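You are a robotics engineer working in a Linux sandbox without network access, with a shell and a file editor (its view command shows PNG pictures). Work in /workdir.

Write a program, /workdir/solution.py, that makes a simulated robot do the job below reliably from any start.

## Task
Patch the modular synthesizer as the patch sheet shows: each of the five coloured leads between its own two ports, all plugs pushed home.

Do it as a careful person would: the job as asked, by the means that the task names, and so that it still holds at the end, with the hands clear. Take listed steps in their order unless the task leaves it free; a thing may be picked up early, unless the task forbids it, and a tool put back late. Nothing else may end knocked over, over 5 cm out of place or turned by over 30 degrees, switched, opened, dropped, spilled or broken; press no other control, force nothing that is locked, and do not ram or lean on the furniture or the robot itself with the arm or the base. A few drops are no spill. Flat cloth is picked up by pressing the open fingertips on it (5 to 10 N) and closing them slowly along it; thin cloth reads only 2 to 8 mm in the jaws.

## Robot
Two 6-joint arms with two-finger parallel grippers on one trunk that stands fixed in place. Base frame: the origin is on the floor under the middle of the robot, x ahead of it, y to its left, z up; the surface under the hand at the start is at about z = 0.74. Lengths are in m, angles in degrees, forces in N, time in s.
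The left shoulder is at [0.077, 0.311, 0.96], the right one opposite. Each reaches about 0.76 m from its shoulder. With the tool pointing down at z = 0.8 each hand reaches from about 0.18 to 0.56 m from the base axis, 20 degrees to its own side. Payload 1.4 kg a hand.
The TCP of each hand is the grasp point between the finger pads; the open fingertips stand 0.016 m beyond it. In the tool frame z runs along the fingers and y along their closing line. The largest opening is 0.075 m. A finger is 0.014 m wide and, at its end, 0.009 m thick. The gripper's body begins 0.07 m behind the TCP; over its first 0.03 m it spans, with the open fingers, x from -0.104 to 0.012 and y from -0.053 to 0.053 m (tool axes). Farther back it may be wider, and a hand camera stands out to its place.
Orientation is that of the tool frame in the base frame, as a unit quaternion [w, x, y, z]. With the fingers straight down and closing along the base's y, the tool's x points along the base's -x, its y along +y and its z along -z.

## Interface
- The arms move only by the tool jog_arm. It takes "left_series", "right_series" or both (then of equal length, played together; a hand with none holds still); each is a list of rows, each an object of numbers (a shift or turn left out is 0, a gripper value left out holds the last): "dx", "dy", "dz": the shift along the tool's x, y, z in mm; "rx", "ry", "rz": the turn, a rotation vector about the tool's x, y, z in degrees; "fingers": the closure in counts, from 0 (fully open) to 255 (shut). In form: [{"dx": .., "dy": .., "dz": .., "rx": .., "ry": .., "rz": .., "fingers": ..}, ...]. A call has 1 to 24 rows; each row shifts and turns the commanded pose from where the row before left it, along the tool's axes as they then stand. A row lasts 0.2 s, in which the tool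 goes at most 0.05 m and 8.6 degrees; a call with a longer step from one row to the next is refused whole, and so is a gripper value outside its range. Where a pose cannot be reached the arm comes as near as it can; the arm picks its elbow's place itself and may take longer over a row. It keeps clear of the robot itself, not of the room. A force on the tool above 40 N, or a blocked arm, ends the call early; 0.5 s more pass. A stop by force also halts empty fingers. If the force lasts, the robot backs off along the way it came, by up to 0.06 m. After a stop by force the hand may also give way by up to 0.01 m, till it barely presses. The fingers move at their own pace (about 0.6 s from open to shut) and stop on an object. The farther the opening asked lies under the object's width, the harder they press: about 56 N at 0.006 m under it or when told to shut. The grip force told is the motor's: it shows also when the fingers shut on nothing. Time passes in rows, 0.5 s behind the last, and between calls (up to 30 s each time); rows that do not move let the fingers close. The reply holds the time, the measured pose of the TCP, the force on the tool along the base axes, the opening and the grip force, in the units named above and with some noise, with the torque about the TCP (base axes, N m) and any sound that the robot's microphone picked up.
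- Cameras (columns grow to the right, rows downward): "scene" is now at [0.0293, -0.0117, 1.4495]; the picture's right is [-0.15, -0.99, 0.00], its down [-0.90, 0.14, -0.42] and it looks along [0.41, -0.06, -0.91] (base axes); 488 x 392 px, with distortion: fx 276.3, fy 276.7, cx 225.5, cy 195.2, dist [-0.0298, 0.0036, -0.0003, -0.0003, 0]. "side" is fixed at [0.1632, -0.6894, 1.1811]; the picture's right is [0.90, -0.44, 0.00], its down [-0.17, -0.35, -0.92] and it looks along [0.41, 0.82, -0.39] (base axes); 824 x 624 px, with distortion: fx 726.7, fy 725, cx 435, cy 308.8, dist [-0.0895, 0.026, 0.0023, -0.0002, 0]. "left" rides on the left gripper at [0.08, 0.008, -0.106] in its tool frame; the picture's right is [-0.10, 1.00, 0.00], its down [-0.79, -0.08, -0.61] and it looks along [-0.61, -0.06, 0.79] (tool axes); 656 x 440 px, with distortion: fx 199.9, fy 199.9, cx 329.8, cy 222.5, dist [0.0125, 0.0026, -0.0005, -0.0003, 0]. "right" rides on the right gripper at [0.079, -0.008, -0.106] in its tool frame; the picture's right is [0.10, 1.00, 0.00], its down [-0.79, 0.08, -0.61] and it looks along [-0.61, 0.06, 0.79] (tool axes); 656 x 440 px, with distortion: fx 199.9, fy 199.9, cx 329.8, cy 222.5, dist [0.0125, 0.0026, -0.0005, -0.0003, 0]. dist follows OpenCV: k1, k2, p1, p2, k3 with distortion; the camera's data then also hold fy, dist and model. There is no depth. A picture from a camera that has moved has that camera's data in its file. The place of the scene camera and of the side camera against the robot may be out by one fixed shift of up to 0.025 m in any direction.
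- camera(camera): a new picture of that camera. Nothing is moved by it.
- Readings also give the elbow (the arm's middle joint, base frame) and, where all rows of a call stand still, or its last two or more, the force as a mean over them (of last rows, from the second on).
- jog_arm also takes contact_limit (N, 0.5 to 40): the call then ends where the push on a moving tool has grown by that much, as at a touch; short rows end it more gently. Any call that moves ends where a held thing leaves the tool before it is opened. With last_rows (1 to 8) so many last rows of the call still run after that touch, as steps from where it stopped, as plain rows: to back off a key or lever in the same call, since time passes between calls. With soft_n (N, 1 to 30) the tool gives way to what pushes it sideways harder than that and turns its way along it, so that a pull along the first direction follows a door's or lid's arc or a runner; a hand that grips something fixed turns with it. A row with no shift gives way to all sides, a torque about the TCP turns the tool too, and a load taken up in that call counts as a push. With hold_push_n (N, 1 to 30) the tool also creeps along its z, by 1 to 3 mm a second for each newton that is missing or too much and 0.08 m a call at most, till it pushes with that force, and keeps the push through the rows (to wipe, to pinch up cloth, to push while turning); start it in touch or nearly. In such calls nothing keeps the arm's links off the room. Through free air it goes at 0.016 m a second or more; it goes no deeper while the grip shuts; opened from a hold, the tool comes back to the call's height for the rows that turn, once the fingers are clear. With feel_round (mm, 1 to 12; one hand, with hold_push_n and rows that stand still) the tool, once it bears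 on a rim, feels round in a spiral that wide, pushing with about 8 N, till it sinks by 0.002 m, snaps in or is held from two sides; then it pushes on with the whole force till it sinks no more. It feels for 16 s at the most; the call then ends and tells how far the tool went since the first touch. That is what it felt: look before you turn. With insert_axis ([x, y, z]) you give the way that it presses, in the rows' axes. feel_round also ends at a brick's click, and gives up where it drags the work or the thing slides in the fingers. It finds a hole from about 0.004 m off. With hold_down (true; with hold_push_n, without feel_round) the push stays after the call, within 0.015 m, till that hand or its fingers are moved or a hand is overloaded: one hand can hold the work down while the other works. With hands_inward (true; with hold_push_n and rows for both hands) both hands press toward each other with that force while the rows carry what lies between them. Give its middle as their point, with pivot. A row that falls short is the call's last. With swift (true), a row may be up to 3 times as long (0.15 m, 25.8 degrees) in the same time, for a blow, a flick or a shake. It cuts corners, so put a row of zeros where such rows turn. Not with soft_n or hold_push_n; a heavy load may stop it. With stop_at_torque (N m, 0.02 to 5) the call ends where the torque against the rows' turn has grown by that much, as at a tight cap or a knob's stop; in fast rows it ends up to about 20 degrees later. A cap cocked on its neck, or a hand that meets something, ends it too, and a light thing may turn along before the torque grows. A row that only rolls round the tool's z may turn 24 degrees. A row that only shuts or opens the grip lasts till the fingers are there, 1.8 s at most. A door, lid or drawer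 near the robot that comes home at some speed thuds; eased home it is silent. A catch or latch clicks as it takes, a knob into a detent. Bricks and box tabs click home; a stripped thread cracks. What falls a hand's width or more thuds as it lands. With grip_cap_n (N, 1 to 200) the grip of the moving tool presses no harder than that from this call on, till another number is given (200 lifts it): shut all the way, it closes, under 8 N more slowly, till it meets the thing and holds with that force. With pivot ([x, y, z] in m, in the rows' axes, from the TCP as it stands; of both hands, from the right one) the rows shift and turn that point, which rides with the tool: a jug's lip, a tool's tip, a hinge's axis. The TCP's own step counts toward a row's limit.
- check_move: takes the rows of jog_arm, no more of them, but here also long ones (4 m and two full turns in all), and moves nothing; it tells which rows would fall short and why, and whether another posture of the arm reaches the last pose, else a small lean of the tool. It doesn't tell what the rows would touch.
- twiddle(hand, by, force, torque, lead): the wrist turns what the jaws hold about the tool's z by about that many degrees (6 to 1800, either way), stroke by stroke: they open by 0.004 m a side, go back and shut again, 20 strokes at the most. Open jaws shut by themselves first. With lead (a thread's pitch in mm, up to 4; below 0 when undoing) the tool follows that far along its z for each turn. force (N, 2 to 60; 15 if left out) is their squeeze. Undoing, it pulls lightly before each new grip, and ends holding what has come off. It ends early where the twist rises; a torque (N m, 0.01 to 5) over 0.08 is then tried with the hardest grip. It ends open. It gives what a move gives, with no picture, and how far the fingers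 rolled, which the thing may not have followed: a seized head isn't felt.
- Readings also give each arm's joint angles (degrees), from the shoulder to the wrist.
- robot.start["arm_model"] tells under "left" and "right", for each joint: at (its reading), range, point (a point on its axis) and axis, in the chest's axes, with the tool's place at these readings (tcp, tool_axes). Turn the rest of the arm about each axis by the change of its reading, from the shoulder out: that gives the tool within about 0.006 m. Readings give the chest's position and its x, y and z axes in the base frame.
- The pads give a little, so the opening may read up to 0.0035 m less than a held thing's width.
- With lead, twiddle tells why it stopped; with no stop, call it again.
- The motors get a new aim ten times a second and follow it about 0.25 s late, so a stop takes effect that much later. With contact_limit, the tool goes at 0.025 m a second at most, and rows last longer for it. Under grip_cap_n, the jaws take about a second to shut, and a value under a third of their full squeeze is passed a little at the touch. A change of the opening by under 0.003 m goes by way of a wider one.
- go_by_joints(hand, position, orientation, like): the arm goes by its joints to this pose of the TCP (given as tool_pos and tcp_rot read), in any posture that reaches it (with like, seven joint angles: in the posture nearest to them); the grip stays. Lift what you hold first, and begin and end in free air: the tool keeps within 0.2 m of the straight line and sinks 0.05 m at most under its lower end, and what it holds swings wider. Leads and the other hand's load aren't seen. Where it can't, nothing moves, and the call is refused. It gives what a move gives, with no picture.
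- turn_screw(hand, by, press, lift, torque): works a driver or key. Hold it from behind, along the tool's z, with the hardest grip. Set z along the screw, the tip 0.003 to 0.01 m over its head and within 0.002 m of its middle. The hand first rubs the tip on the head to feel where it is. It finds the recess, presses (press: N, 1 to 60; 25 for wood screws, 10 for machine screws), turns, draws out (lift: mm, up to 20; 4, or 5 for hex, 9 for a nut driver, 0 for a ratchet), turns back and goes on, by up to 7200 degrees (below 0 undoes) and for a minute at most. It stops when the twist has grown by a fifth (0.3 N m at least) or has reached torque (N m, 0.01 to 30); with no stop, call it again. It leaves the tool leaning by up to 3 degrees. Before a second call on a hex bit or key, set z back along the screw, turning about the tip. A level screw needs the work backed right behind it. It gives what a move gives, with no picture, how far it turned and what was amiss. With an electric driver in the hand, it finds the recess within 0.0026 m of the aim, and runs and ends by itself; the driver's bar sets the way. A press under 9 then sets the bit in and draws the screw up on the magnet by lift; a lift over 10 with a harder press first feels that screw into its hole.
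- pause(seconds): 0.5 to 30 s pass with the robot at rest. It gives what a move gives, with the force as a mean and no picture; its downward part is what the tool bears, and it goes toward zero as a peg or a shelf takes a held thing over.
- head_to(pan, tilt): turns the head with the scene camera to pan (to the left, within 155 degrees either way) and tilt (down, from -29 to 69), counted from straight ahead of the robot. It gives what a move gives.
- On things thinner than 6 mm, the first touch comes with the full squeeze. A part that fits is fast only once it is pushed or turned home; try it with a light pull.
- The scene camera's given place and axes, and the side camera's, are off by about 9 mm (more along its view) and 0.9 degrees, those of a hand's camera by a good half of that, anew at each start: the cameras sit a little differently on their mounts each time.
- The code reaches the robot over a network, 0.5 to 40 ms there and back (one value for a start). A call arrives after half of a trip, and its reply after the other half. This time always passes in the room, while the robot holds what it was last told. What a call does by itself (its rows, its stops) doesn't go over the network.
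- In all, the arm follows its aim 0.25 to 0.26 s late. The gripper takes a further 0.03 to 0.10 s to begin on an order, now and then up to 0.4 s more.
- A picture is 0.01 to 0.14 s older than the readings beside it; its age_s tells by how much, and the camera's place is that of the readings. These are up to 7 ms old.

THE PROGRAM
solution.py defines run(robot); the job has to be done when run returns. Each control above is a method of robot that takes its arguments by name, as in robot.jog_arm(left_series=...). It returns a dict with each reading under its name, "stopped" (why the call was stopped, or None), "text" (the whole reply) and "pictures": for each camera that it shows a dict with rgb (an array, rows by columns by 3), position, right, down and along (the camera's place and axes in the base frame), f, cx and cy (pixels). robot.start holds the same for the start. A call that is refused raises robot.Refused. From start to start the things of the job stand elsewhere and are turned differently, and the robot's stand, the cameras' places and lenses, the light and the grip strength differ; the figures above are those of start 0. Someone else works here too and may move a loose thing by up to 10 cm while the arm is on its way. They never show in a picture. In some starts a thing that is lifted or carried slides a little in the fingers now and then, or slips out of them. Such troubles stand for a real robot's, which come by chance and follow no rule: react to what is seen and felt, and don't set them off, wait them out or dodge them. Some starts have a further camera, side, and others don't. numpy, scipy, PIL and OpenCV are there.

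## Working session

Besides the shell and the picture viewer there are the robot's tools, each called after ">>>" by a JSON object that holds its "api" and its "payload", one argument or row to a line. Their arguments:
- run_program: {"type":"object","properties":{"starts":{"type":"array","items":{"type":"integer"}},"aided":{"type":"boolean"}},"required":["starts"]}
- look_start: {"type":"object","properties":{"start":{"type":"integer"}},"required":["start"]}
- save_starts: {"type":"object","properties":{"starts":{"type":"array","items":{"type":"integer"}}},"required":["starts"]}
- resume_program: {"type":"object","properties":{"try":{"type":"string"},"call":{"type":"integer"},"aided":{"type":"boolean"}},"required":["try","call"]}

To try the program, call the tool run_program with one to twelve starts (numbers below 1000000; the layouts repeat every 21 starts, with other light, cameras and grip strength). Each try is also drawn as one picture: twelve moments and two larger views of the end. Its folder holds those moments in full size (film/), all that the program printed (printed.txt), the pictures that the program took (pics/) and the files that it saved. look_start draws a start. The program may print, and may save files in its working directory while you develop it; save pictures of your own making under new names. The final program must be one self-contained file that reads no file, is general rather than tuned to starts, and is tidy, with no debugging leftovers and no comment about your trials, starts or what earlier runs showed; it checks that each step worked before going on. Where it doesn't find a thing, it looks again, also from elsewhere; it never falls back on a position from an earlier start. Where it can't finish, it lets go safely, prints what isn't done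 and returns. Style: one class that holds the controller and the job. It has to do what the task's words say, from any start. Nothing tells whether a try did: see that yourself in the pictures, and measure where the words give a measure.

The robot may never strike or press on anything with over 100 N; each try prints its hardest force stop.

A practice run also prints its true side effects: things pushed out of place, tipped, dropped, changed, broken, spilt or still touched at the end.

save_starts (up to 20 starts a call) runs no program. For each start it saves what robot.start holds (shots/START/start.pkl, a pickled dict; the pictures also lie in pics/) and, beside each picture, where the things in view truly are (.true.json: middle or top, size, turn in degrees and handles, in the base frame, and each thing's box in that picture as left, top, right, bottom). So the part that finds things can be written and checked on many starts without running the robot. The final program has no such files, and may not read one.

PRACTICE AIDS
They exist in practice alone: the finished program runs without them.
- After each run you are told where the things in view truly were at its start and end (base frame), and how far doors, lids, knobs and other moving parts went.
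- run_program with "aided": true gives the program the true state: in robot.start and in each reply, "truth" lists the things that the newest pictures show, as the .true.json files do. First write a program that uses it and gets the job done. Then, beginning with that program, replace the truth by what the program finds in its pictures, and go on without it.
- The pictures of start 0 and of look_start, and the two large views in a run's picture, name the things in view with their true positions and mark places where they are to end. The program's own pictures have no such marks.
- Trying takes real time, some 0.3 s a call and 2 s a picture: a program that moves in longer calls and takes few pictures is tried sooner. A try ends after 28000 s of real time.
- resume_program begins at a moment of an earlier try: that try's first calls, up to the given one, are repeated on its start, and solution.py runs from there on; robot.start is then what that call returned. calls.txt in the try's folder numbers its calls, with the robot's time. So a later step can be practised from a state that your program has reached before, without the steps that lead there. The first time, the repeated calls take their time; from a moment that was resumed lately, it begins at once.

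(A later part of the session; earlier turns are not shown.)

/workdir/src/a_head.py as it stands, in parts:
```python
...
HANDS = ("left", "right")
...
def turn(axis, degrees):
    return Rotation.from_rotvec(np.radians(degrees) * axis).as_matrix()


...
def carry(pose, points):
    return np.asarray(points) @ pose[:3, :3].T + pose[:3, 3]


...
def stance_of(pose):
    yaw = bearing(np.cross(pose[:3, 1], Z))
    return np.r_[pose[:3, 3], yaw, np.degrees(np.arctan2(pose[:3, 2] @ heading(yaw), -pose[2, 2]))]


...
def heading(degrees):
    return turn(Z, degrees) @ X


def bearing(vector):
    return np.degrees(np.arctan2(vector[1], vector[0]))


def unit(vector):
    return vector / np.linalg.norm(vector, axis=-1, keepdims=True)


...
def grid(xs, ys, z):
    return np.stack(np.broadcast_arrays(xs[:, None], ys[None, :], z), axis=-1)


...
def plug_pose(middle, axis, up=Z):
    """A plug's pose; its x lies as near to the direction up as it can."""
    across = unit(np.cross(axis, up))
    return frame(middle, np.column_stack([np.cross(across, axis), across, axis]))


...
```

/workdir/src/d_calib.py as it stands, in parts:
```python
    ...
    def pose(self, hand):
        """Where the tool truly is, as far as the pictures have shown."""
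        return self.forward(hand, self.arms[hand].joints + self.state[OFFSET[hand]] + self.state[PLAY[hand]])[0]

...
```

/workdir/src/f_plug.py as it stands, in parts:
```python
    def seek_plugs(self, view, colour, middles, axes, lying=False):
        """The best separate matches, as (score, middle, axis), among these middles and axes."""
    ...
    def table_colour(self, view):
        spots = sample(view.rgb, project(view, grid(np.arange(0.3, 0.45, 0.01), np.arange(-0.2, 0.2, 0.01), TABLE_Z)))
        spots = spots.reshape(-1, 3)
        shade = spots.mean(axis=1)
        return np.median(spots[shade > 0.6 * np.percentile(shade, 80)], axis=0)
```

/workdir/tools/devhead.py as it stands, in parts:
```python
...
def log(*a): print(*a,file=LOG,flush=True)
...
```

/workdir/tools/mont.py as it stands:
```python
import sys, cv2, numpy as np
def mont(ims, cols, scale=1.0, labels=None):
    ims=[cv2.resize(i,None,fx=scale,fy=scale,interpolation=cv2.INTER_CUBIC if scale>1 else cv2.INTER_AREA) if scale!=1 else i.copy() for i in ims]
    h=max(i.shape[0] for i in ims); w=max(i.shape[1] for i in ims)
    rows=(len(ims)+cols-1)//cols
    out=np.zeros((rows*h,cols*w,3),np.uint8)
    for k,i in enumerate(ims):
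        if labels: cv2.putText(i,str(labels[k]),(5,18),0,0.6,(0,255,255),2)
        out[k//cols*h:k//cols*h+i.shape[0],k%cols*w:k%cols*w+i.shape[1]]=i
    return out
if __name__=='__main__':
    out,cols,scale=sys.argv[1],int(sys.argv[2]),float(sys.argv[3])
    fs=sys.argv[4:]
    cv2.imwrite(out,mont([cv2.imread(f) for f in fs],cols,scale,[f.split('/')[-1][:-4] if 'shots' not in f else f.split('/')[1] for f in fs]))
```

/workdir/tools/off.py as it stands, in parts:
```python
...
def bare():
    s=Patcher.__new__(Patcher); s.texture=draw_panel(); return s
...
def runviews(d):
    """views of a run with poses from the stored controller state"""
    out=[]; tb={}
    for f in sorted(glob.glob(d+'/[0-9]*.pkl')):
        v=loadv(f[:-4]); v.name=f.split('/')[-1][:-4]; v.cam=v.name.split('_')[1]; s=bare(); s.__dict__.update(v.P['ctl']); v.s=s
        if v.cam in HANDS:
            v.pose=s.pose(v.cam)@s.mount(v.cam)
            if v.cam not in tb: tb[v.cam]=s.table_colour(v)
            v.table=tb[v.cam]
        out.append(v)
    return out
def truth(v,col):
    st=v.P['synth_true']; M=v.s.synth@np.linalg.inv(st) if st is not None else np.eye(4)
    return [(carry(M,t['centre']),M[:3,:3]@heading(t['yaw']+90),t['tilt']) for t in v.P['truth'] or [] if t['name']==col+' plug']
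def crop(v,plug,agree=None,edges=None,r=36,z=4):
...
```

>>> {"api": "run_program", "payload": {
  "starts": [5,6,7,8,9,13],
  "aided": true
}}

```text
start 5: the program crashed; ended at 192 s after 116 calls; force stops 0; side effects: ms red lead b is still touched; ms red lead is still touched; picture: runs/029_start5/film.png
truly, at the start (base frame, m): red synth lead middle [0.308, -0.126, 0.743]; red plug middle [0.4, -0.094, 0.746], turned -83.0 degrees; red plug middle [0.405, -0.136, 0.746], turned -83.0 degrees; yellow synth lead middle [0.301, 0.159, 0.743]; yellow plug middle [0.386, 0.208, 0.746], turned -72.0 degrees; yellow plug middle [0.398, 0.168, 0.746], turned -72.0 degrees; green synth lead middle [0.337, -0.245, 0.743]; green plug middle [0.428, -0.207, 0.746], turned -80.0 degrees; green plug middle [0.435, -0.248, 0.746], turned -80.0 degrees; blue synth lead middle [0.299, 0.087, 0.743]; blue plug middle [0.394, 0.112, 0.746], turned -87.0 degrees; blue plug middle [0.396, 0.07, 0.746], turned -87.0 degrees; white synth lead middle [0.318, -0.022, 0.743]; white plug middle [0.401, 0.03, 0.746], turned -71.0 degrees; white plug middle [0.415, -0.01, 0.746], turned -71.0 degrees; short block middle [0.385, 0.318, 0.767], turned -86.0 degrees
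truly, at the end (base frame, m): red synth lead middle [0.571, 0.102, 0.85]; red plug middle [0.542, 0.14, 0.803], turned 150.0 degrees; red plug middle [0.541, 0.09, 0.835], turned 122.0 degrees; yellow synth lead middle [0.301, 0.159, 0.743]; yellow plug middle [0.386, 0.208, 0.746], turned -72.0 degrees; yellow plug middle [0.398, 0.168, 0.746], turned -72.0 degrees; green synth lead middle [0.337, -0.245, 0.743]; green plug middle [0.428, -0.207, 0.746], turned -80.0 degrees; green plug middle [0.435, -0.248, 0.746], turned -80.0 degrees; blue synth lead middle [0.299, 0.087, 0.743]; blue plug middle [0.394, 0.112, 0.746], turned -87.0 degrees; blue plug middle [0.396, 0.07, 0.746], turned -87.0 degrees; white synth lead middle [0.318, -0.022, 0.743]; white plug middle [0.401, 0.03, 0.746], turned -71.0 degrees; white plug middle [0.415, -0.01, 0.746], turned -71.0 degrees; modular synthesizer middle [0.554, -0.003, 0.766], turned -88.0 degrees
truly, parts that move: brown mailer left inner wall turns from 90 (shut) to 0 (open) degrees: -0 at the start, -0 to -0 on the way, -0 at the end
Traceback (most recent call last):
  File "solution.py", line 1046, in run
    s.patch(col); s.snap('scene','end')
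    ~~~~~~~^^^^^
  File "solution.py", line 965, in patch
    self.plug_in(hand, colour, port)
    ~~~~~~~~~~~~^^^^^^^^^^^^^^^^^^^^
  File "solution.py", line 1033, in plug_in
    s.mark('plug_in '+h); Patcher.plug_in(s,h,col,port); s.mark('plugged '+h)
                          ~~~~~~~~~~~~~~~^^^^^^^^^^^^^^
  File "solution.py", line 944, in plug_in
    raise Setback(f"the {colour} plug did not find {port}")
          ^^^^^^^
NameError: name 'Setback' is not defined

start 6: the program ran to its end; ended at 123 s after 92 calls; force stops 0; side effects: none; picture: runs/029_start6/film.png
truly, at the start (base frame, m): red synth lead middle [0.28, -0.151, 0.743]; red plug middle [0.375, -0.129, 0.746], turned -90.0 degrees; red plug middle [0.375, -0.171, 0.746], turned -90.0 degrees; yellow synth lead middle [0.277, 0.139, 0.743]; yellow plug middle [0.377, 0.163, 0.746], turned -83.0 degrees; yellow plug middle [0.368, 0.115, 0.746], turned -90.0 degrees; green synth lead middle [0.3, -0.234, 0.743]; green plug middle [0.397, -0.224, 0.746], turned -97.0 degrees; green plug middle [0.392, -0.266, 0.746], turned -97.0 degrees; blue synth lead middle [0.32, 0.053, 0.743]; blue plug middle [0.417, 0.048, 0.746], turned -103.0 degrees; blue plug middle [0.41, 0.013, 0.746], turned -103.0 degrees; white synth lead middle [0.323, -0.033, 0.743]; white plug middle [0.421, -0.042, 0.746], turned -108.0 degrees; white plug middle [0.408, -0.082, 0.746], turned -108.0 degrees; low block middle [0.305, 0.345, 0.755], turned -86.0 degrees
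truly, at the end (base frame, m): red synth lead middle [0.28, -0.151, 0.743]; red plug middle [0.375, -0.129, 0.746], turned -90.0 degrees; red plug middle [0.375, -0.171, 0.746], turned -90.0 degrees; yellow synth lead middle [0.277, 0.139, 0.743]; yellow plug middle [0.377, 0.163, 0.746], turned -83.0 degrees; yellow plug middle [0.368, 0.115, 0.746], turned -90.0 degrees; green synth lead middle [0.583, -0.022, 0.874]; green plug middle [0.538, -0.048, 0.802], turned 124.0 degrees; green plug middle [0.538, 0.0, 0.802], turned 148.0 degrees; blue synth lead middle [0.32, 0.053, 0.743]; blue plug middle [0.417, 0.048, 0.746], turned -103.0 degrees; blue plug middle [0.41, 0.013, 0.746], turned -103.0 degrees; white synth lead middle [0.323, -0.033, 0.743]; white plug middle [0.421, -0.042, 0.746], turned -108.0 degrees; white plug middle [0.408, -0.082, 0.746], turned -108.0 degrees; modular synthesizer middle [0.545, -0.049, 0.766], turned -91.0 degrees
truly, parts that move: brown mailer left inner wall turns from 90 (shut) to 0 (open) degrees: -0 at the start, -0 to -0 on the way, -0 at the end

start 7: the program crashed; ended at 29 s after 26 calls; force stops 0; side effects: df panel is still touched; picture: runs/029_start7/film.png
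truly, at the start (base frame, m): red synth lead middle [0.277, -0.156, 0.743]; red plug middle [0.372, -0.132, 0.746], turned -89.0 degrees; red plug middle [0.373, -0.174, 0.746], turned -89.0 degrees; yellow synth lead middle [0.46, 0.159, 0.743]; yellow plug middle [0.555, 0.181, 0.746], turned -90.0 degrees; yellow plug middle [0.555, 0.139, 0.746], turned -90.0 degrees; green synth lead middle [0.349, -0.338, 0.743]; green plug middle [0.419, -0.27, 0.746], turned -58.0 degrees; green plug middle [0.441, -0.306, 0.746], turned -58.0 degrees; blue synth lead middle [0.301, 0.003, 0.743]; blue plug middle [0.387, 0.051, 0.746], turned -73.0 degrees; blue plug middle [0.399, 0.01, 0.746], turned -73.0 degrees; white synth lead middle [0.28, -0.069, 0.743]; white plug middle [0.374, -0.04, 0.746], turned -85.0 degrees; white plug middle [0.378, -0.082, 0.746], turned -85.0 degrees; low block middle [0.305, 0.345, 0.755], turned -86.0 degrees
truly, at the end (base frame, m): red synth lead middle [0.277, -0.156, 0.743]; red plug middle [0.372, -0.132, 0.746], turned -89.0 degrees; red plug middle [0.373, -0.174, 0.746], turned -89.0 degrees; yellow synth lead middle [0.46, 0.159, 0.743]; yellow plug middle [0.555, 0.181, 0.746], turned -90.0 degrees; yellow plug middle [0.555, 0.139, 0.746], turned -90.0 degrees; green synth lead middle [0.349, -0.338, 0.743]; green plug middle [0.419, -0.27, 0.746], turned -58.0 degrees; green plug middle [0.441, -0.306, 0.746], turned -58.0 degrees; blue synth lead middle [0.301, 0.003, 0.743]; blue plug middle [0.387, 0.051, 0.746], turned -73.0 degrees; blue plug middle [0.399, 0.01, 0.746], turned -73.0 degrees; white synth lead middle [0.28, -0.069, 0.743]; white plug middle [0.374, -0.04, 0.746], turned -85.0 degrees; white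 plug middle [0.378, -0.082, 0.746], turned -85.0 degrees; low block middle [0.305, 0.345, 0.755], turned -86.0 degrees
Traceback (most recent call last):
  File "solution.py", line 1046, in run
    s.patch(col); s.snap('scene','end')
    ~~~~~~~^^^^^
  File "solution.py", line 961, in patch
    self.pick_up(colour)
    ~~~~~~~~~~~~^^^^^^^^
  File "solution.py", line 779, in pick_up
    self.grasp(hand, plug)
    ~~~~~~~~~~^^^^^^^^^^^^
  File "solution.py", line 1025, in grasp
    Patcher.grasp(s,h,P); a=s.arms[h]; log('grasp',h,a.width,(a.held.pose[:3,3]*1000).round(1),round(a.held.slant,1)); s.mark('grasp')
    ~~~~~~~~~~~~~^^^^^^^
  File "solution.py", line 481, in grasp
    raise Setback(f"the {hand} hand missed the plug")
          ^^^^^^^
NameError: name 'Setback' is not defined

start 8: the program ran to its end; ended at 224 s after 104 calls; force stops 0; side effects: none; picture: runs/029_start8/film.png
truly, at the start (base frame, m): red synth lead middle [0.318, -0.165, 0.744]; red plug middle [0.408, -0.123, 0.746], turned -76.0 degrees; red plug middle [0.412, -0.158, 0.746], turned -72.0 degrees; yellow synth lead middle [0.303, 0.088, 0.744]; yellow plug middle [0.386, 0.127, 0.746], turned -77.0 degrees; yellow plug middle [0.398, 0.113, 0.746], turned -67.0 degrees; green synth lead middle [0.325, -0.211, 0.744]; green plug middle [0.423, -0.219, 0.746], turned -104.0 degrees; green plug middle [0.409, -0.258, 0.746], turned -108.0 degrees; blue synth lead middle [0.315, 0.036, 0.744]; blue plug middle [0.406, 0.034, 0.746], turned -105.0 degrees; blue plug middle [0.413, 0.009, 0.746], turned -97.0 degrees; white synth lead middle [0.295, -0.064, 0.743]; white plug middle [0.391, -0.047, 0.746], turned -92.0 degrees; white plug middle [0.389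, -0.089, 0.746], turned -92.0 degrees; low block middle [0.305, 0.268, 0.755], turned -94.0 degrees
truly, at the end (base frame, m): red synth lead middle [0.318, -0.165, 0.744]; red plug middle [0.408, -0.123, 0.746], turned -76.0 degrees; red plug middle [0.412, -0.158, 0.746], turned -72.0 degrees; yellow synth lead middle [0.303, 0.088, 0.744]; yellow plug middle [0.386, 0.127, 0.746], turned -77.0 degrees; yellow plug middle [0.398, 0.113, 0.746], turned -67.0 degrees; green synth lead middle [0.325, -0.211, 0.744]; green plug middle [0.423, -0.219, 0.746], turned -104.0 degrees; green plug middle [0.409, -0.258, 0.746], turned -108.0 degrees; blue synth lead middle [0.315, 0.036, 0.744]; blue plug middle [0.406, 0.034, 0.746], turned -105.0 degrees; blue plug middle [0.413, 0.009, 0.746], turned -97.0 degrees; white synth lead middle [0.56, -0.197, 0.826]; white plug middle [0.508, -0.166, 0.802], turned 145.0 degrees; white plug middle [0.554, -0.211, 0.803], turned 120.0 degrees; modular synthesizer middle [0.555, -0.067, 0.766], turned -87.0 degrees

start 9: the program crashed; ended at 26 s after 24 calls; force stops 1, the hardest at 40 N; side effects: none; picture: runs/029_start9/film.png
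truly, at the start (base frame, m): red synth lead middle [0.279, -0.087, 0.743]; red plug middle [0.374, -0.065, 0.746], turned -89.0 degrees; red plug middle [0.375, -0.107, 0.746], turned -89.0 degrees; yellow synth lead middle [0.424, 0.25, 0.743]; yellow plug middle [0.521, 0.245, 0.746], turned -105.0 degrees; yellow plug middle [0.51, 0.204, 0.746], turned -105.0 degrees; green synth lead middle [0.35, -0.226, 0.743]; green plug middle [0.448, -0.226, 0.746], turned -102.0 degrees; green plug middle [0.439, -0.267, 0.746], turned -102.0 degrees; blue synth lead middle [0.271, 0.039, 0.743]; blue plug middle [0.357, 0.086, 0.746], turned -74.0 degrees; blue plug middle [0.369, 0.045, 0.746], turned -74.0 degrees; white synth lead middle [0.35, 0.009, 0.743]; white plug middle [0.447, 0.035, 0.746], turned -97.0 degrees; white plug middle [0.442, -0.007, 0.746], turned -97.0 degrees; low block middle [0.305, 0.395, 0.755], turned -86.0 degrees
truly, at the end (base frame, m): red synth lead middle [0.279, -0.087, 0.743]; red plug middle [0.374, -0.065, 0.746], turned -89.0 degrees; red plug middle [0.375, -0.107, 0.746], turned -89.0 degrees; yellow synth lead middle [0.424, 0.25, 0.743]; yellow plug middle [0.521, 0.245, 0.746], turned -105.0 degrees; yellow plug middle [0.51, 0.204, 0.746], turned -105.0 degrees; green synth lead middle [0.35, -0.226, 0.743]; green plug middle [0.448, -0.226, 0.746], turned -102.0 degrees; green plug middle [0.439, -0.267, 0.746], turned -102.0 degrees; blue synth lead middle [0.271, 0.039, 0.743]; blue plug middle [0.357, 0.086, 0.746], turned -74.0 degrees; blue plug middle [0.369, 0.045, 0.746], turned -74.0 degrees; white synth lead middle [0.35, 0.009, 0.743]; white plug middle [0.447, 0.035, 0.746], turned -97.0 degrees;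 white plug middle [0.442, -0.007, 0.746], turned -97.0 degrees; modular synthesizer middle [0.569, -0.04, 0.766], turned -90.0 degrees
truly, parts that move: brown mailer left inner wall turns from 90 (shut) to 0 (open) degrees: -0 at the start, -0 to -0 on the way, -0 at the end
Traceback (most recent call last):
  File "solution.py", line 1046, in run
    s.patch(col); s.snap('scene','end')
    ~~~~~~~^^^^^
  File "solution.py", line 961, in patch
    self.pick_up(colour)
    ~~~~~~~~~~~~^^^^^^^^
  File "solution.py", line 778, in pick_up
    self.move(pace=0.3, **{hand: [*spot + 0.0055 * Z, yaw, 20]})
    ~~~~~~~~~^^^^^^^^^^^^^^^^^^^^^^^^^^^^^^^^^^^^^^^^^^^^^^^^^^^
  File "solution.py", line 451, in move
    raise Setback("an arm was stopped on its way")
          ^^^^^^^
NameError: name 'Setback' is not defined

start 13: the program crashed; ended at 162 s after 62 calls; force stops 0; side effects: ms white lead a is still touched; ms white lead is still touched; picture: runs/029_start13/film.png
truly, at the start (base frame, m): red synth lead middle [0.334, -0.188, 0.743]; red plug middle [0.428, -0.163, 0.746], turned -88.0 degrees; red plug middle [0.43, -0.205, 0.746], turned -88.0 degrees; yellow synth lead middle [0.438, 0.114, 0.743]; yellow plug middle [0.532, 0.139, 0.746], turned -88.0 degrees; yellow plug middle [0.534, 0.097, 0.746], turned -88.0 degrees; green synth lead middle [0.314, -0.285, 0.743]; green plug middle [0.411, -0.27, 0.746], turned -94.0 degrees; green plug middle [0.409, -0.312, 0.746], turned -94.0 degrees; blue synth lead middle [0.3, -0.046, 0.743]; blue plug middle [0.392, -0.012, 0.746], turned -82.0 degrees; blue plug middle [0.398, -0.053, 0.746], turned -82.0 degrees; white synth lead middle [0.323, -0.112, 0.743]; white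 plug middle [0.418, -0.086, 0.746], turned -87.0 degrees; white plug middle [0.42, -0.128, 0.746], turned -87.0 degrees; low block middle [0.305, 0.218, 0.755], turned -94.0 degrees
truly, at the end (base frame, m): red synth lead middle [0.334, -0.188, 0.743]; red plug middle [0.428, -0.163, 0.746], turned -88.0 degrees; red plug middle [0.43, -0.205, 0.746], turned -88.0 degrees; yellow synth lead middle [0.438, 0.114, 0.743]; yellow plug middle [0.532, 0.139, 0.746], turned -88.0 degrees; yellow plug middle [0.534, 0.097, 0.746], turned -88.0 degrees; green synth lead middle [0.314, -0.285, 0.743]; green plug middle [0.411, -0.27, 0.746], turned -94.0 degrees; green plug middle [0.409, -0.312, 0.746], turned -94.0 degrees; blue synth lead middle [0.3, -0.046, 0.743]; blue plug middle [0.392, -0.012, 0.746], turned -82.0 degrees; blue plug middle [0.398, -0.053, 0.746], turned -82.0 degrees; white synth lead middle [0.409, 0.011, 0.997]; white plug middle [0.38, 0.027, 1.077], turned 125.0 degrees; white plug middle [0.42, -0.004, 0.832], turned 112.0 degrees; modular synthesizer middle [0.559, -0.122, 0.766], turned -87.0 degrees
Traceback (most recent call last):
  File "solution.py", line 1046, in run
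    s.patch(col); s.snap('scene','end')
    ~~~~~~~^^^^^
  File "solution.py", line 962, in patch
    self.bring_upright(colour)
    ~~~~~~~~~~~~~~~~~~^^^^^^^^
  File "solution.py", line 846, in bring_upright
    self.take_hanging(taker, colour, np.array([0.425, 0.02 * SIDE[taker], 0.835]))
    ~~~~~~~~~~~~~~~~~^^^^^^^^^^^^^^^^^^^^^^^^^^^^^^^^^^^^^^^^^^^^^^^^^^^^^^^^^^^^^
  File "solution.py", line 817, in take_hanging
    raise Setback(f"the dangling {colour} plug was not found at rest")
          ^^^^^^^
NameError: name 'Setback' is not defined
```

```bash
cd /workdir && grep -n "^class" src/*.py; cat > lg.sh <<'EOF'
for d in /workdir/runs/$1*; do echo "# $(basename $d)"; grep -v "${2:-look\|settle\|press\|==}" $d/log.txt | sed 's/, array([^)]*)//g; s/ t [0-9.]*//; s/out of reach, approached as far as the arm can://; s/np.float64//g; s/\[ /[/g' | cut -c1-${4:-120} | tr '\n' '|' | tr -s ' ' | cut -c1-${3:-1800}; echo; tail -1 $d/printed.txt | cut -c1-200; done
EOF
sh lg.sh 029
```

```text
src/b_panel.py:3:class Patcher:
# 029_start13
white|lying ['[1.2 11.4 -0.5] tilt 90/90', '[0.4 11.5 -0.5] tilt 90/90'] [[0.0, 0.0], [0.0, 0.0]]|refind 010_right_20 [0.66] moved 0.7 err [-2.1 -0.9 -0.5] tilt 90/90|grasp right 0.0096 [1.2 -0. 12.4] -70.0|hanging 012_left_31 0.46 [-7. -30. 2.] err [-1.3 -0.5 1.6] tilt 3/3|refind 013_left_33 [0.58] moved 2.0 err [-3.1 -1.7 0.5] tilt 3/3|grasp left 0.0095 [2.6 0. 12.7] 60.2|hanging 015_right_44 0.33 [23. 55. 34.] err [72.1 57.2 47.4] tilt 18/5|refind 016_right_46 [0.38] moved 7.9 err [58. 11.6 48.7] tilt 15/6| > 51 right hand row 3 (row 3: the arm would meet the other arm; short by 0.004 m and 3.|hanging 018_right_52 0.15 [-35. -37. 16.] err [-6.2 -6.7 54.7] tilt 2/5| > 56 right hand row 3 (row 3: the arm would meet the other arm; short by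 0.006 m and 4.|hanging 020_right_57 0.23 [-44. -20. 69.] err [-14.7 8.6 105.2] tilt 1/6| > 61 right hand row 3 (row 3: the arm would meet the other arm; short by 0.005 m and 4.|hanging 022_right_62 0.17 [-34. -55. 30.] err [-5.9 -26.1 67.2] tilt 17/6|

NameError: name 'Setback' is not defined
# 029_start5
red|lying ['[8.2 2. -0.5] tilt 90/90', '[7.7 1.6 -0.5] tilt 90/90'] [[0.0, 0.0], [0.0, 0.0]]|refind 010_right_20 [0.61] moved 0.2 err [8.3 2.1 -0.4] tilt 90/90|grasp right 0.0097 [0.6 -0. 10.6] -70.0|hanging 012_left_32 0.43 [-9. -23. 8.] err [0.4 -0.8 -0.3] tilt 5/3|refind 013_left_34 [0.72] moved 0.9 err [1.3 0. -0.6] tilt 4/3|grasp left 0.0097 [1.9 -0. 13.5] 59.7|hanging 015_right_45 0.0 None err -|hanging 017_right_50 0.55 [-6. -5. -0.] err [-0.3 -0. 0.9] tilt 5/4|refind 018_right_52 [0.54] moved 2.2 err [-0.8 0.5 0.2] tilt 5/4|grasp right 0.0092 [5.2 -0. 11.7] 59.4|refind 020_right_58 [0.56 0.3 ] moved 1.0 err [-0.5 -1.7 0.6] tilt 2/2|held left [1.7 -0.2 12.5] 60.9|refind 020_right_58 [0.47 0.32] moved 2.1 err [-0.8 -0.1 0.4] tilt 1/1|held right [3.2 0.2 12.4] 58.4|refind 021_left_60 [0.57] moved 0.1 err [-1.3 -0.3 0.5] tilt 0/1|held left [1.7 -0.2 12.6] 60.9|hole left True 1| > 64 heard: snap|refind 024_right_72 [0.64] moved 0.3 err [1.5 2.8 7.8] tilt 0/2|held right [3.5 0.2 12.6] 58.5|hole right False 6|refind 025_right_87 [0.58] moved 0.1 err [2. 2.3 8.8] tilt 1/2|held right [3.6 0.3 12.5] 58.6|hole right False 6|refind 026_right_102 [0.52] moved 0.5 err [1.3 1.3 8.6] tilt 1/1|held right [4.1 0.2 12.2] 58.6|hole right False 6|

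NameError: name 'Setback' is not defined
# 029_start6
green|lying ['[1.1 9.3 -0.5] tilt 90/90', '[2.7 9.8 -0.5] tilt 90/90'] [[0.536, 0.01], [1.349, 0.008]]|refind 010_right_20 [0.61] moved 1.0 err [0.4 8.8 -0.7] tilt 90/90|grasp right 0.0097 [1.1 -0. 11.8] -69.8|hanging 012_left_31 0.56 [ 8. -42. -1.] err [-1.1 7.6 0.2] tilt 3/4|refind 013_left_33 [0.59] moved 1.3 err [0.9 -0.5 0.5] tilt 2/4|grasp left 0.0098 [3.5 -0. 12. ] 59.8|hanging 015_right_44 0.3 [-20. -3. -10.] err [-6.4 -7. -9.4] tilt 16/2|hanging 017_right_49 0.55 [-14. 9. -0.] err [-0.9 -0.5 0.6] tilt 2/1|refind 018_right_51 [0.54] moved 1.1 err [-1.5 1. 0.8] tilt 1/1|grasp right 0.0095 [2.8 -0. 13. ] 59.9|refind 020_right_59 [0.49 0.15] moved 0.8 err [-0.3 -0. -0.2] tilt 0/2|held left [2.8 -0.1 11.8] 59.0|refind 020_right_59 [0.44 0.42] moved 4.6 err [-1.2 0.2 0.8] tilt 1/1|held right [-0.5 0.4 16.1] 58.5|refind 021_left_61 [0.47] moved 0.3 err [-1. -0.9 -0. ] tilt 0/1|held left [3. -0.2 11.6] 59.0|hole left True 1| > 65 heard: snap|refind 024_right_73 [0.39] moved 0.4 err [-0.8 0.3 -0.2] tilt 1/1|held right [-0.1 0.3 16.1] 58.5|hole right True 1| STOP 77 stopped in row 1 (right hand): the arm was blocked; the commanded pose is now the measured one|grasp right 0.0095 [3.4 -0. 13.1] 59.9| > 85 heard: snap|

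# 029_start7
yellow|lying ['[-283. -181. -0.5] tilt 90/90', '[-245.4 -263.9 -0.5] tilt 90/90'] [[2.273, -0.01], [2.346, -0.01]]|refind 010_left_20 [0.41] moved 11.9 err [-292.7 -187.2 -0.3] tilt 90/90|

NameError: name 'Setback' is not defined
# 029_start8
white|lying ['[-3.1 5.5 -0.5] tilt 90/90', '[-4. 5.6 -0.5] tilt 90/90'] [[0.0, 0.0], [0.0, 0.0]]|refind 010_right_20 [0.66] moved 0.8 err [-1. -0.2 -0.5] tilt 90/90|grasp right 0.0096 [1.6 -0. 12.1] -69.7|hanging 012_left_31 0.48 [ 2. -25. 3.] err [-0.8 -0.9 0.6] tilt 5/4|refind 013_left_33 [0.51] moved 2.8 err [-0.8 -0.1 -0.7] tilt 4/4|grasp left 0.0096 [3. -0. 12.8] 60.0|hanging 015_right_45 0.47 [ 0. -10. -11.] err [-0.3 0.5 0.8] tilt 7/5|refind 016_right_47 [0.48] moved 2.1 err [-0.5 1.7 2.4] tilt 5/5|grasp right 0.0098 [2. -0. 13.6] 59.9|refind 018_right_55 [0.3 0.06] moved 7.7 err [-4.1 -0.2 5.8] tilt 1/2|held left [-3. -0.2 8. ] 60.2|refind 018_right_55 [0.33 0.36] moved 4.3 err [0.6 2.1 0.6] tilt 4/3|held right [-1.2 1.4 16. ] 57.8|refind 019_left_57 [0.32] moved 1.5 err [-4. -1.2 7.9] tilt 3/1|held left [-4.3 -1. 7.8] 60.3|hole left False 6|refind 020_left_72 [0.21] moved 0.4 err [-3.5 -1.1 7.5] tilt 4/2|held left [-4. -1.1 7.9] 60.3|hole left True 6| > 85 heard: snap|refind 023_right_93 [0.39] moved 2.0 err [0.9 0.8 -1.3] tilt 3/2|held right [0.3 0.9 17.2] 57.8|hole right True 1| > 97 heard: snap|

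# 029_start9
blue|lying ['[2.4 -1.2 -0.5] tilt 90/90', '[1.7 -0.5 -0.5] tilt 90/90'] [[0.187, 0.0], [0.155, 0.0]]|refind 010_left_20 [0.53] moved 0.9 err [0.3 1.3 -0.7] tilt 90/90| STOP 24 stopped in row 2 (left hand): the force on the tool passed its limit at 40 N (the readings are from after the |

NameError: name 'Setback' is not defined
```

```bash
cd /workdir && python - <<'EOF'
s=open('src/b_panel.py').read()
s=s.replace('''class Patcher:''','''class Setback(Exception):
    """A step did not work; the job goes on from how things then stand."""


class Patcher:''')
open('src/b_panel.py','w').write(s)
EOF
grep -h "look" runs/029_start5/log.txt | tr -s ' ' | tr '\n' '|'; echo; tail -5 runs/029_start9/log.txt | cut -c1-250; grep -h "look" runs/029_start9/log.txt | tr -s ' ' | tr '\n' '|'; python tools/mont.py v/a.png 3 0.9 runs/029_start5/024_right*.png runs/029_start7/008_left*.png runs/029_start9/010_left*.png runs/029_start13/014_right*.png runs/029_start13/015_right*.png runs/029_start8/017_left*.png; python - <<'EOF'
import cv2
a=cv2.imread('/workdir/v/a.png'); cv2.imwrite('/workdir/v/a.png',a[::-1,::-1])
EOF
```

```text
 look 001_left_6 18 5.6 [ 7.5 23.4 7.9]| look 002_right_7 17 3.3 [6.1 9.1 1.3]| look 003_left_9 14 9.5 [ 2.3 8.4 -9.4]| look 004_right_10 14 2.7 [-2.8 0.2 -3.3]| look 005_left_12 14 7.8 [3.3 3.3 1.1]| look 006_right_13 14 1.8 [ 1.3 -3.4 1. ]| look 008_left_overview 10 11.2 [3.2 3.1 0.4]| look 009_right_overview 10 9.6 [ 2.5 -2.3 -0.8]| look 010_right_20 8 3.0 [ 1.5 -1.7 0. ]| look 011_left_30 12 2.9 [-1.6 0.5 -2.1]| look 012_left_32 14 5.7 [ 0.6 2.2 -3.2]| look 013_left_34 12 8.7 [ 0.3 1. -3.6]| look 014_right_43 12 2.2 [-1.6 -0.2 0.4]| look 015_right_45 13 1.5 [-0.9 -1.4 -1.4]| look 016_right_48 18 7.0 [-2.4 1. 1.3]| look 017_right_50 12 2.0 [-0.8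 -0.9 -1.2]| look 018_right_52 12 4.9 [-1.6 -2.2 -0.7]| look 019_left_57 14 1.6 [-0.7 0.1 -0.8]| look 020_right_58 14 2.1 [-0.9 -0.7 -0.5]| look 021_left_60 14 5.3 [-0.7 -3.6 0.3]| look 024_right_72 None -1.0 [0. 0. 0.]| look 025_right_87 None -1.0 [0. 0. 0.]| look 026_right_102 None -1.0 [0. 0. 0.]|
lying ['[ 2.4 -1.2 -0.5] tilt 90/90', '[ 1.7 -0.5 -0.5] tilt 90/90'] [[0.187, 0.0], [0.155, 0.0]]
  look 010_left_20 6 2.5 [-0.8  0.9 -1. ]
refind 010_left_20 [0.53] moved 0.9 err [ 0.3  1.3 -0.7] tilt 90/90
  settle left [-0.4 -1.6  4.1] -> [ 0.6 -1.1  0.2] 2
  STOP 24 stopped in row 2 (left hand): the force on the tool passed its limit at 40 N (the readings are from after the stop); the commanded pose is now the mea
 look 001_left_6 15 0.6 [ 2.9 12.2 2. ]| look 002_right_7 16 1.3 [ 7.8 0.3 -5. ]| look 003_left_9 14 6.2 [ 0.1 -1. 1.3]| look 004_right_10 14 1.3 [2.2 2.9 1.3]| look 005_left_12 14 1.4 [-2.3 -2.7 -1.1]| look 006_right_13 14 3.5 [-0.4 -4.5 0.2]| look 008_left_overview 9 3.0 [ 1.1 0.3 -0.4]| look 009_right_overview 12 4.6 [ 2.5 -1.2 -1.3]| look 010_left_20 6 2.5 [-0.8 0.9 -1. ]|
```

View /workdir/v/a.png

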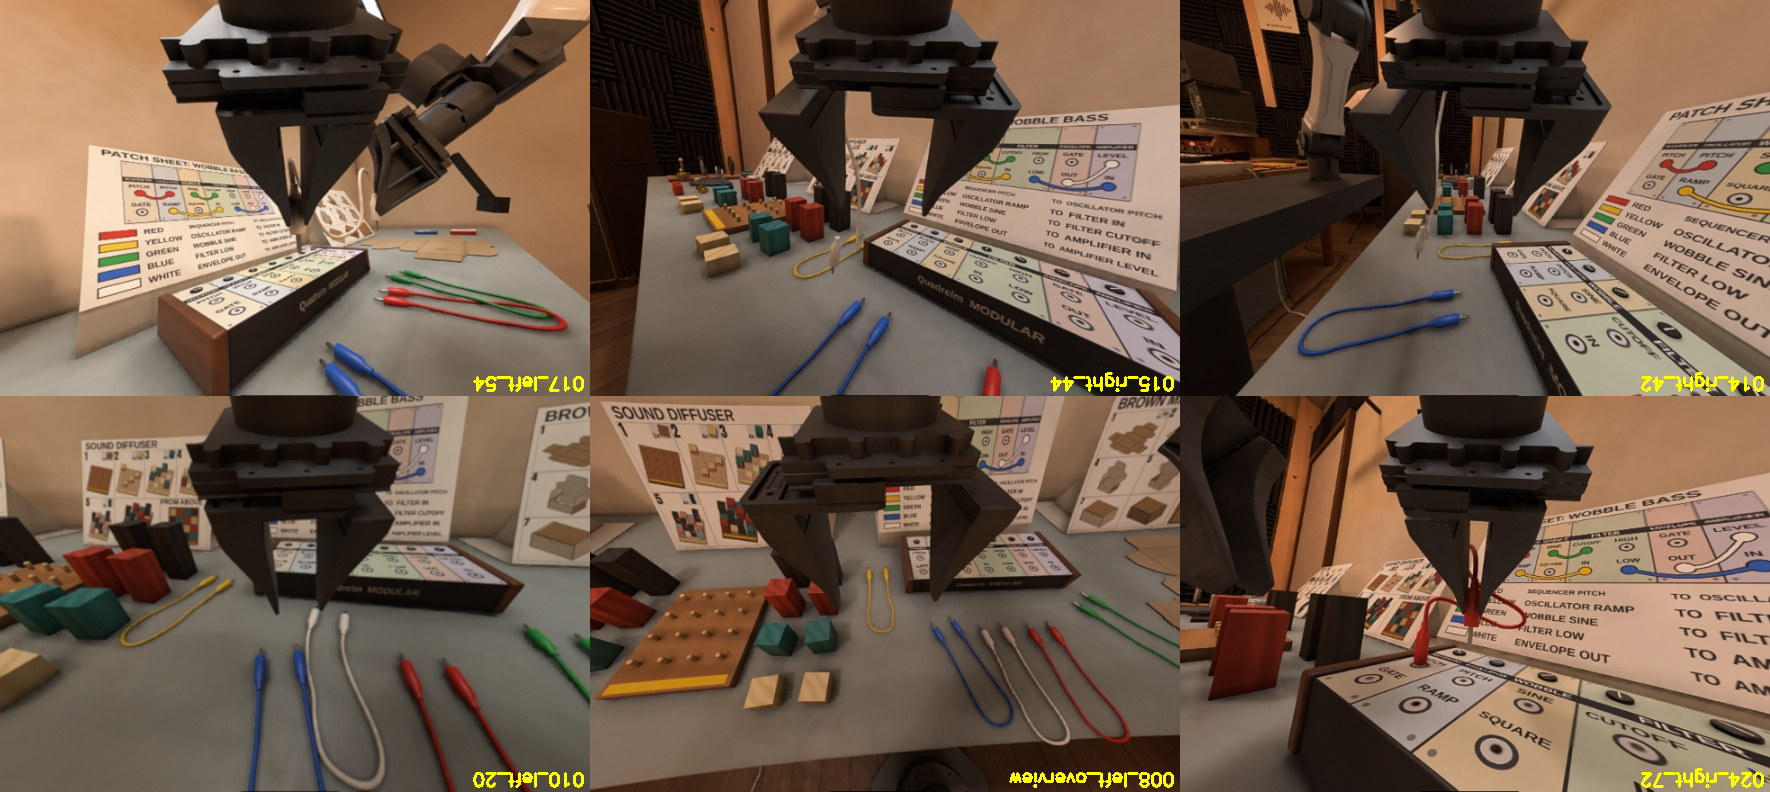

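```bash
cd /workdir && python - <<'EOF'
s=open('tools/off.py').read()
s=s.replace("            if v.cam not in tb: tb[v.cam]=s.table_colour(v)\n","            if v.cam not in tb: tb[v.cam]=s.table_colour(v)\n            v.marks=None\n")
open('tools/off.py','w').write(s)
EOF
cat > /tmp/t8.py <<'EOF'
exec(open('/workdir/tools/off.py').read())
ims=[]; s=bare(); col='white'
for run in ('029_start13','029_start8'):
  V=runviews('runs/'+run)
  for v in V[11:]:
    if v.cam not in HANDS: continue
    st=stance_of(v.s.pose(v.cam))
    if abs(st[4]-40)>3: continue
    tr=min(truth(v,col),key=lambda p:p[0][2])[0]; guess=tr+[.005,.008,-.004]
    steps = np.arange(-0.06, 0.06, 0.0012); sight = heading(bearing(guess - v.pose[:3, 3]))
    sheet = carry(plug_pose(guess, -Z, sight), grid(steps, steps, 0.0).reshape(-1, 3)[:, ::-1])
    m=s.seek_plugs(v,col,np.vstack([sheet + d * sight for d in (-0.03, 0, 0.03)]),np.array([turn(sight, a) @ -Z for a in range(-18, 19, 6)]))
    print(run,v.name,[(round(float(x[0]),2),round(float(np.linalg.norm(np.cross(x[1]-tr,unit(tr-v.pose[:3,3])))*1000))) for x in m])
    ims.append(crop(v,plug_pose(tr,-Z,X),z=3)); 
cv2.imwrite('v/a.png',mont(ims,7))
EOF
python /tmp/t8.py
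```

```text
029_start13 011_left_29 [(0.52, 3), (0.37, 72), (0.36, 70), (0.35, 54), (0.34, 62)]
029_start13 012_left_31 [(0.57, 2), (0.35, 62), (0.33, 46), (0.32, 55), (0.32, 30)]
029_start13 014_right_42 [(0.44, 18), (0.38, 29), (0.33, 14), (0.3, 48), (0.29, 71)]
029_start13 015_right_44 [(0.4, 62), (0.37, 52), (0.37, 33), (0.34, 58), (0.33, 76)]
029_start13 017_right_50 [(0.42, 58), (0.41, 27), (0.4, 51), (0.36, 62), (0.36, 47)]
029_start13 018_right_52 [(0.4, 50), (0.38, 73), (0.37, 68), (0.36, 61), (0.35, 28)]
029_start13 019_right_55 [(0.43, 49), (0.4, 69), (0.39, 27), (0.37, 77), (0.37, 55)]
029_start13 020_right_57 [(0.43, 50), (0.39, 46), (0.38, 63), (0.36, 3), (0.36, 68)]
029_start13 021_right_60 [(0.43, 49), (0.4, 68), (0.4, 28), (0.37, 77), (0.36, 79)]
029_start13 022_right_62 [(0.43, 51), (0.4, 61), (0.39, 27), (0.39, 54), (0.37, 1)]
029_start8 011_left_29 [(0.49, 2), (0.39, 75), (0.38, 69), (0.37, 47), (0.36, 11)]
029_start8 012_left_31 [(0.56, 0), (0.36, 84), (0.35, 13), (0.32, 29), (0.31, 64)]
029_start8 014_right_43 [(0.48, 0), (0.46, 50), (0.44, 44), (0.43, 62), (0.42, 67)]
029_start8 015_right_45 [(0.44, 82), (0.43, 1), (0.38, 54), (0.34, 15), (0.34, 34)]
```

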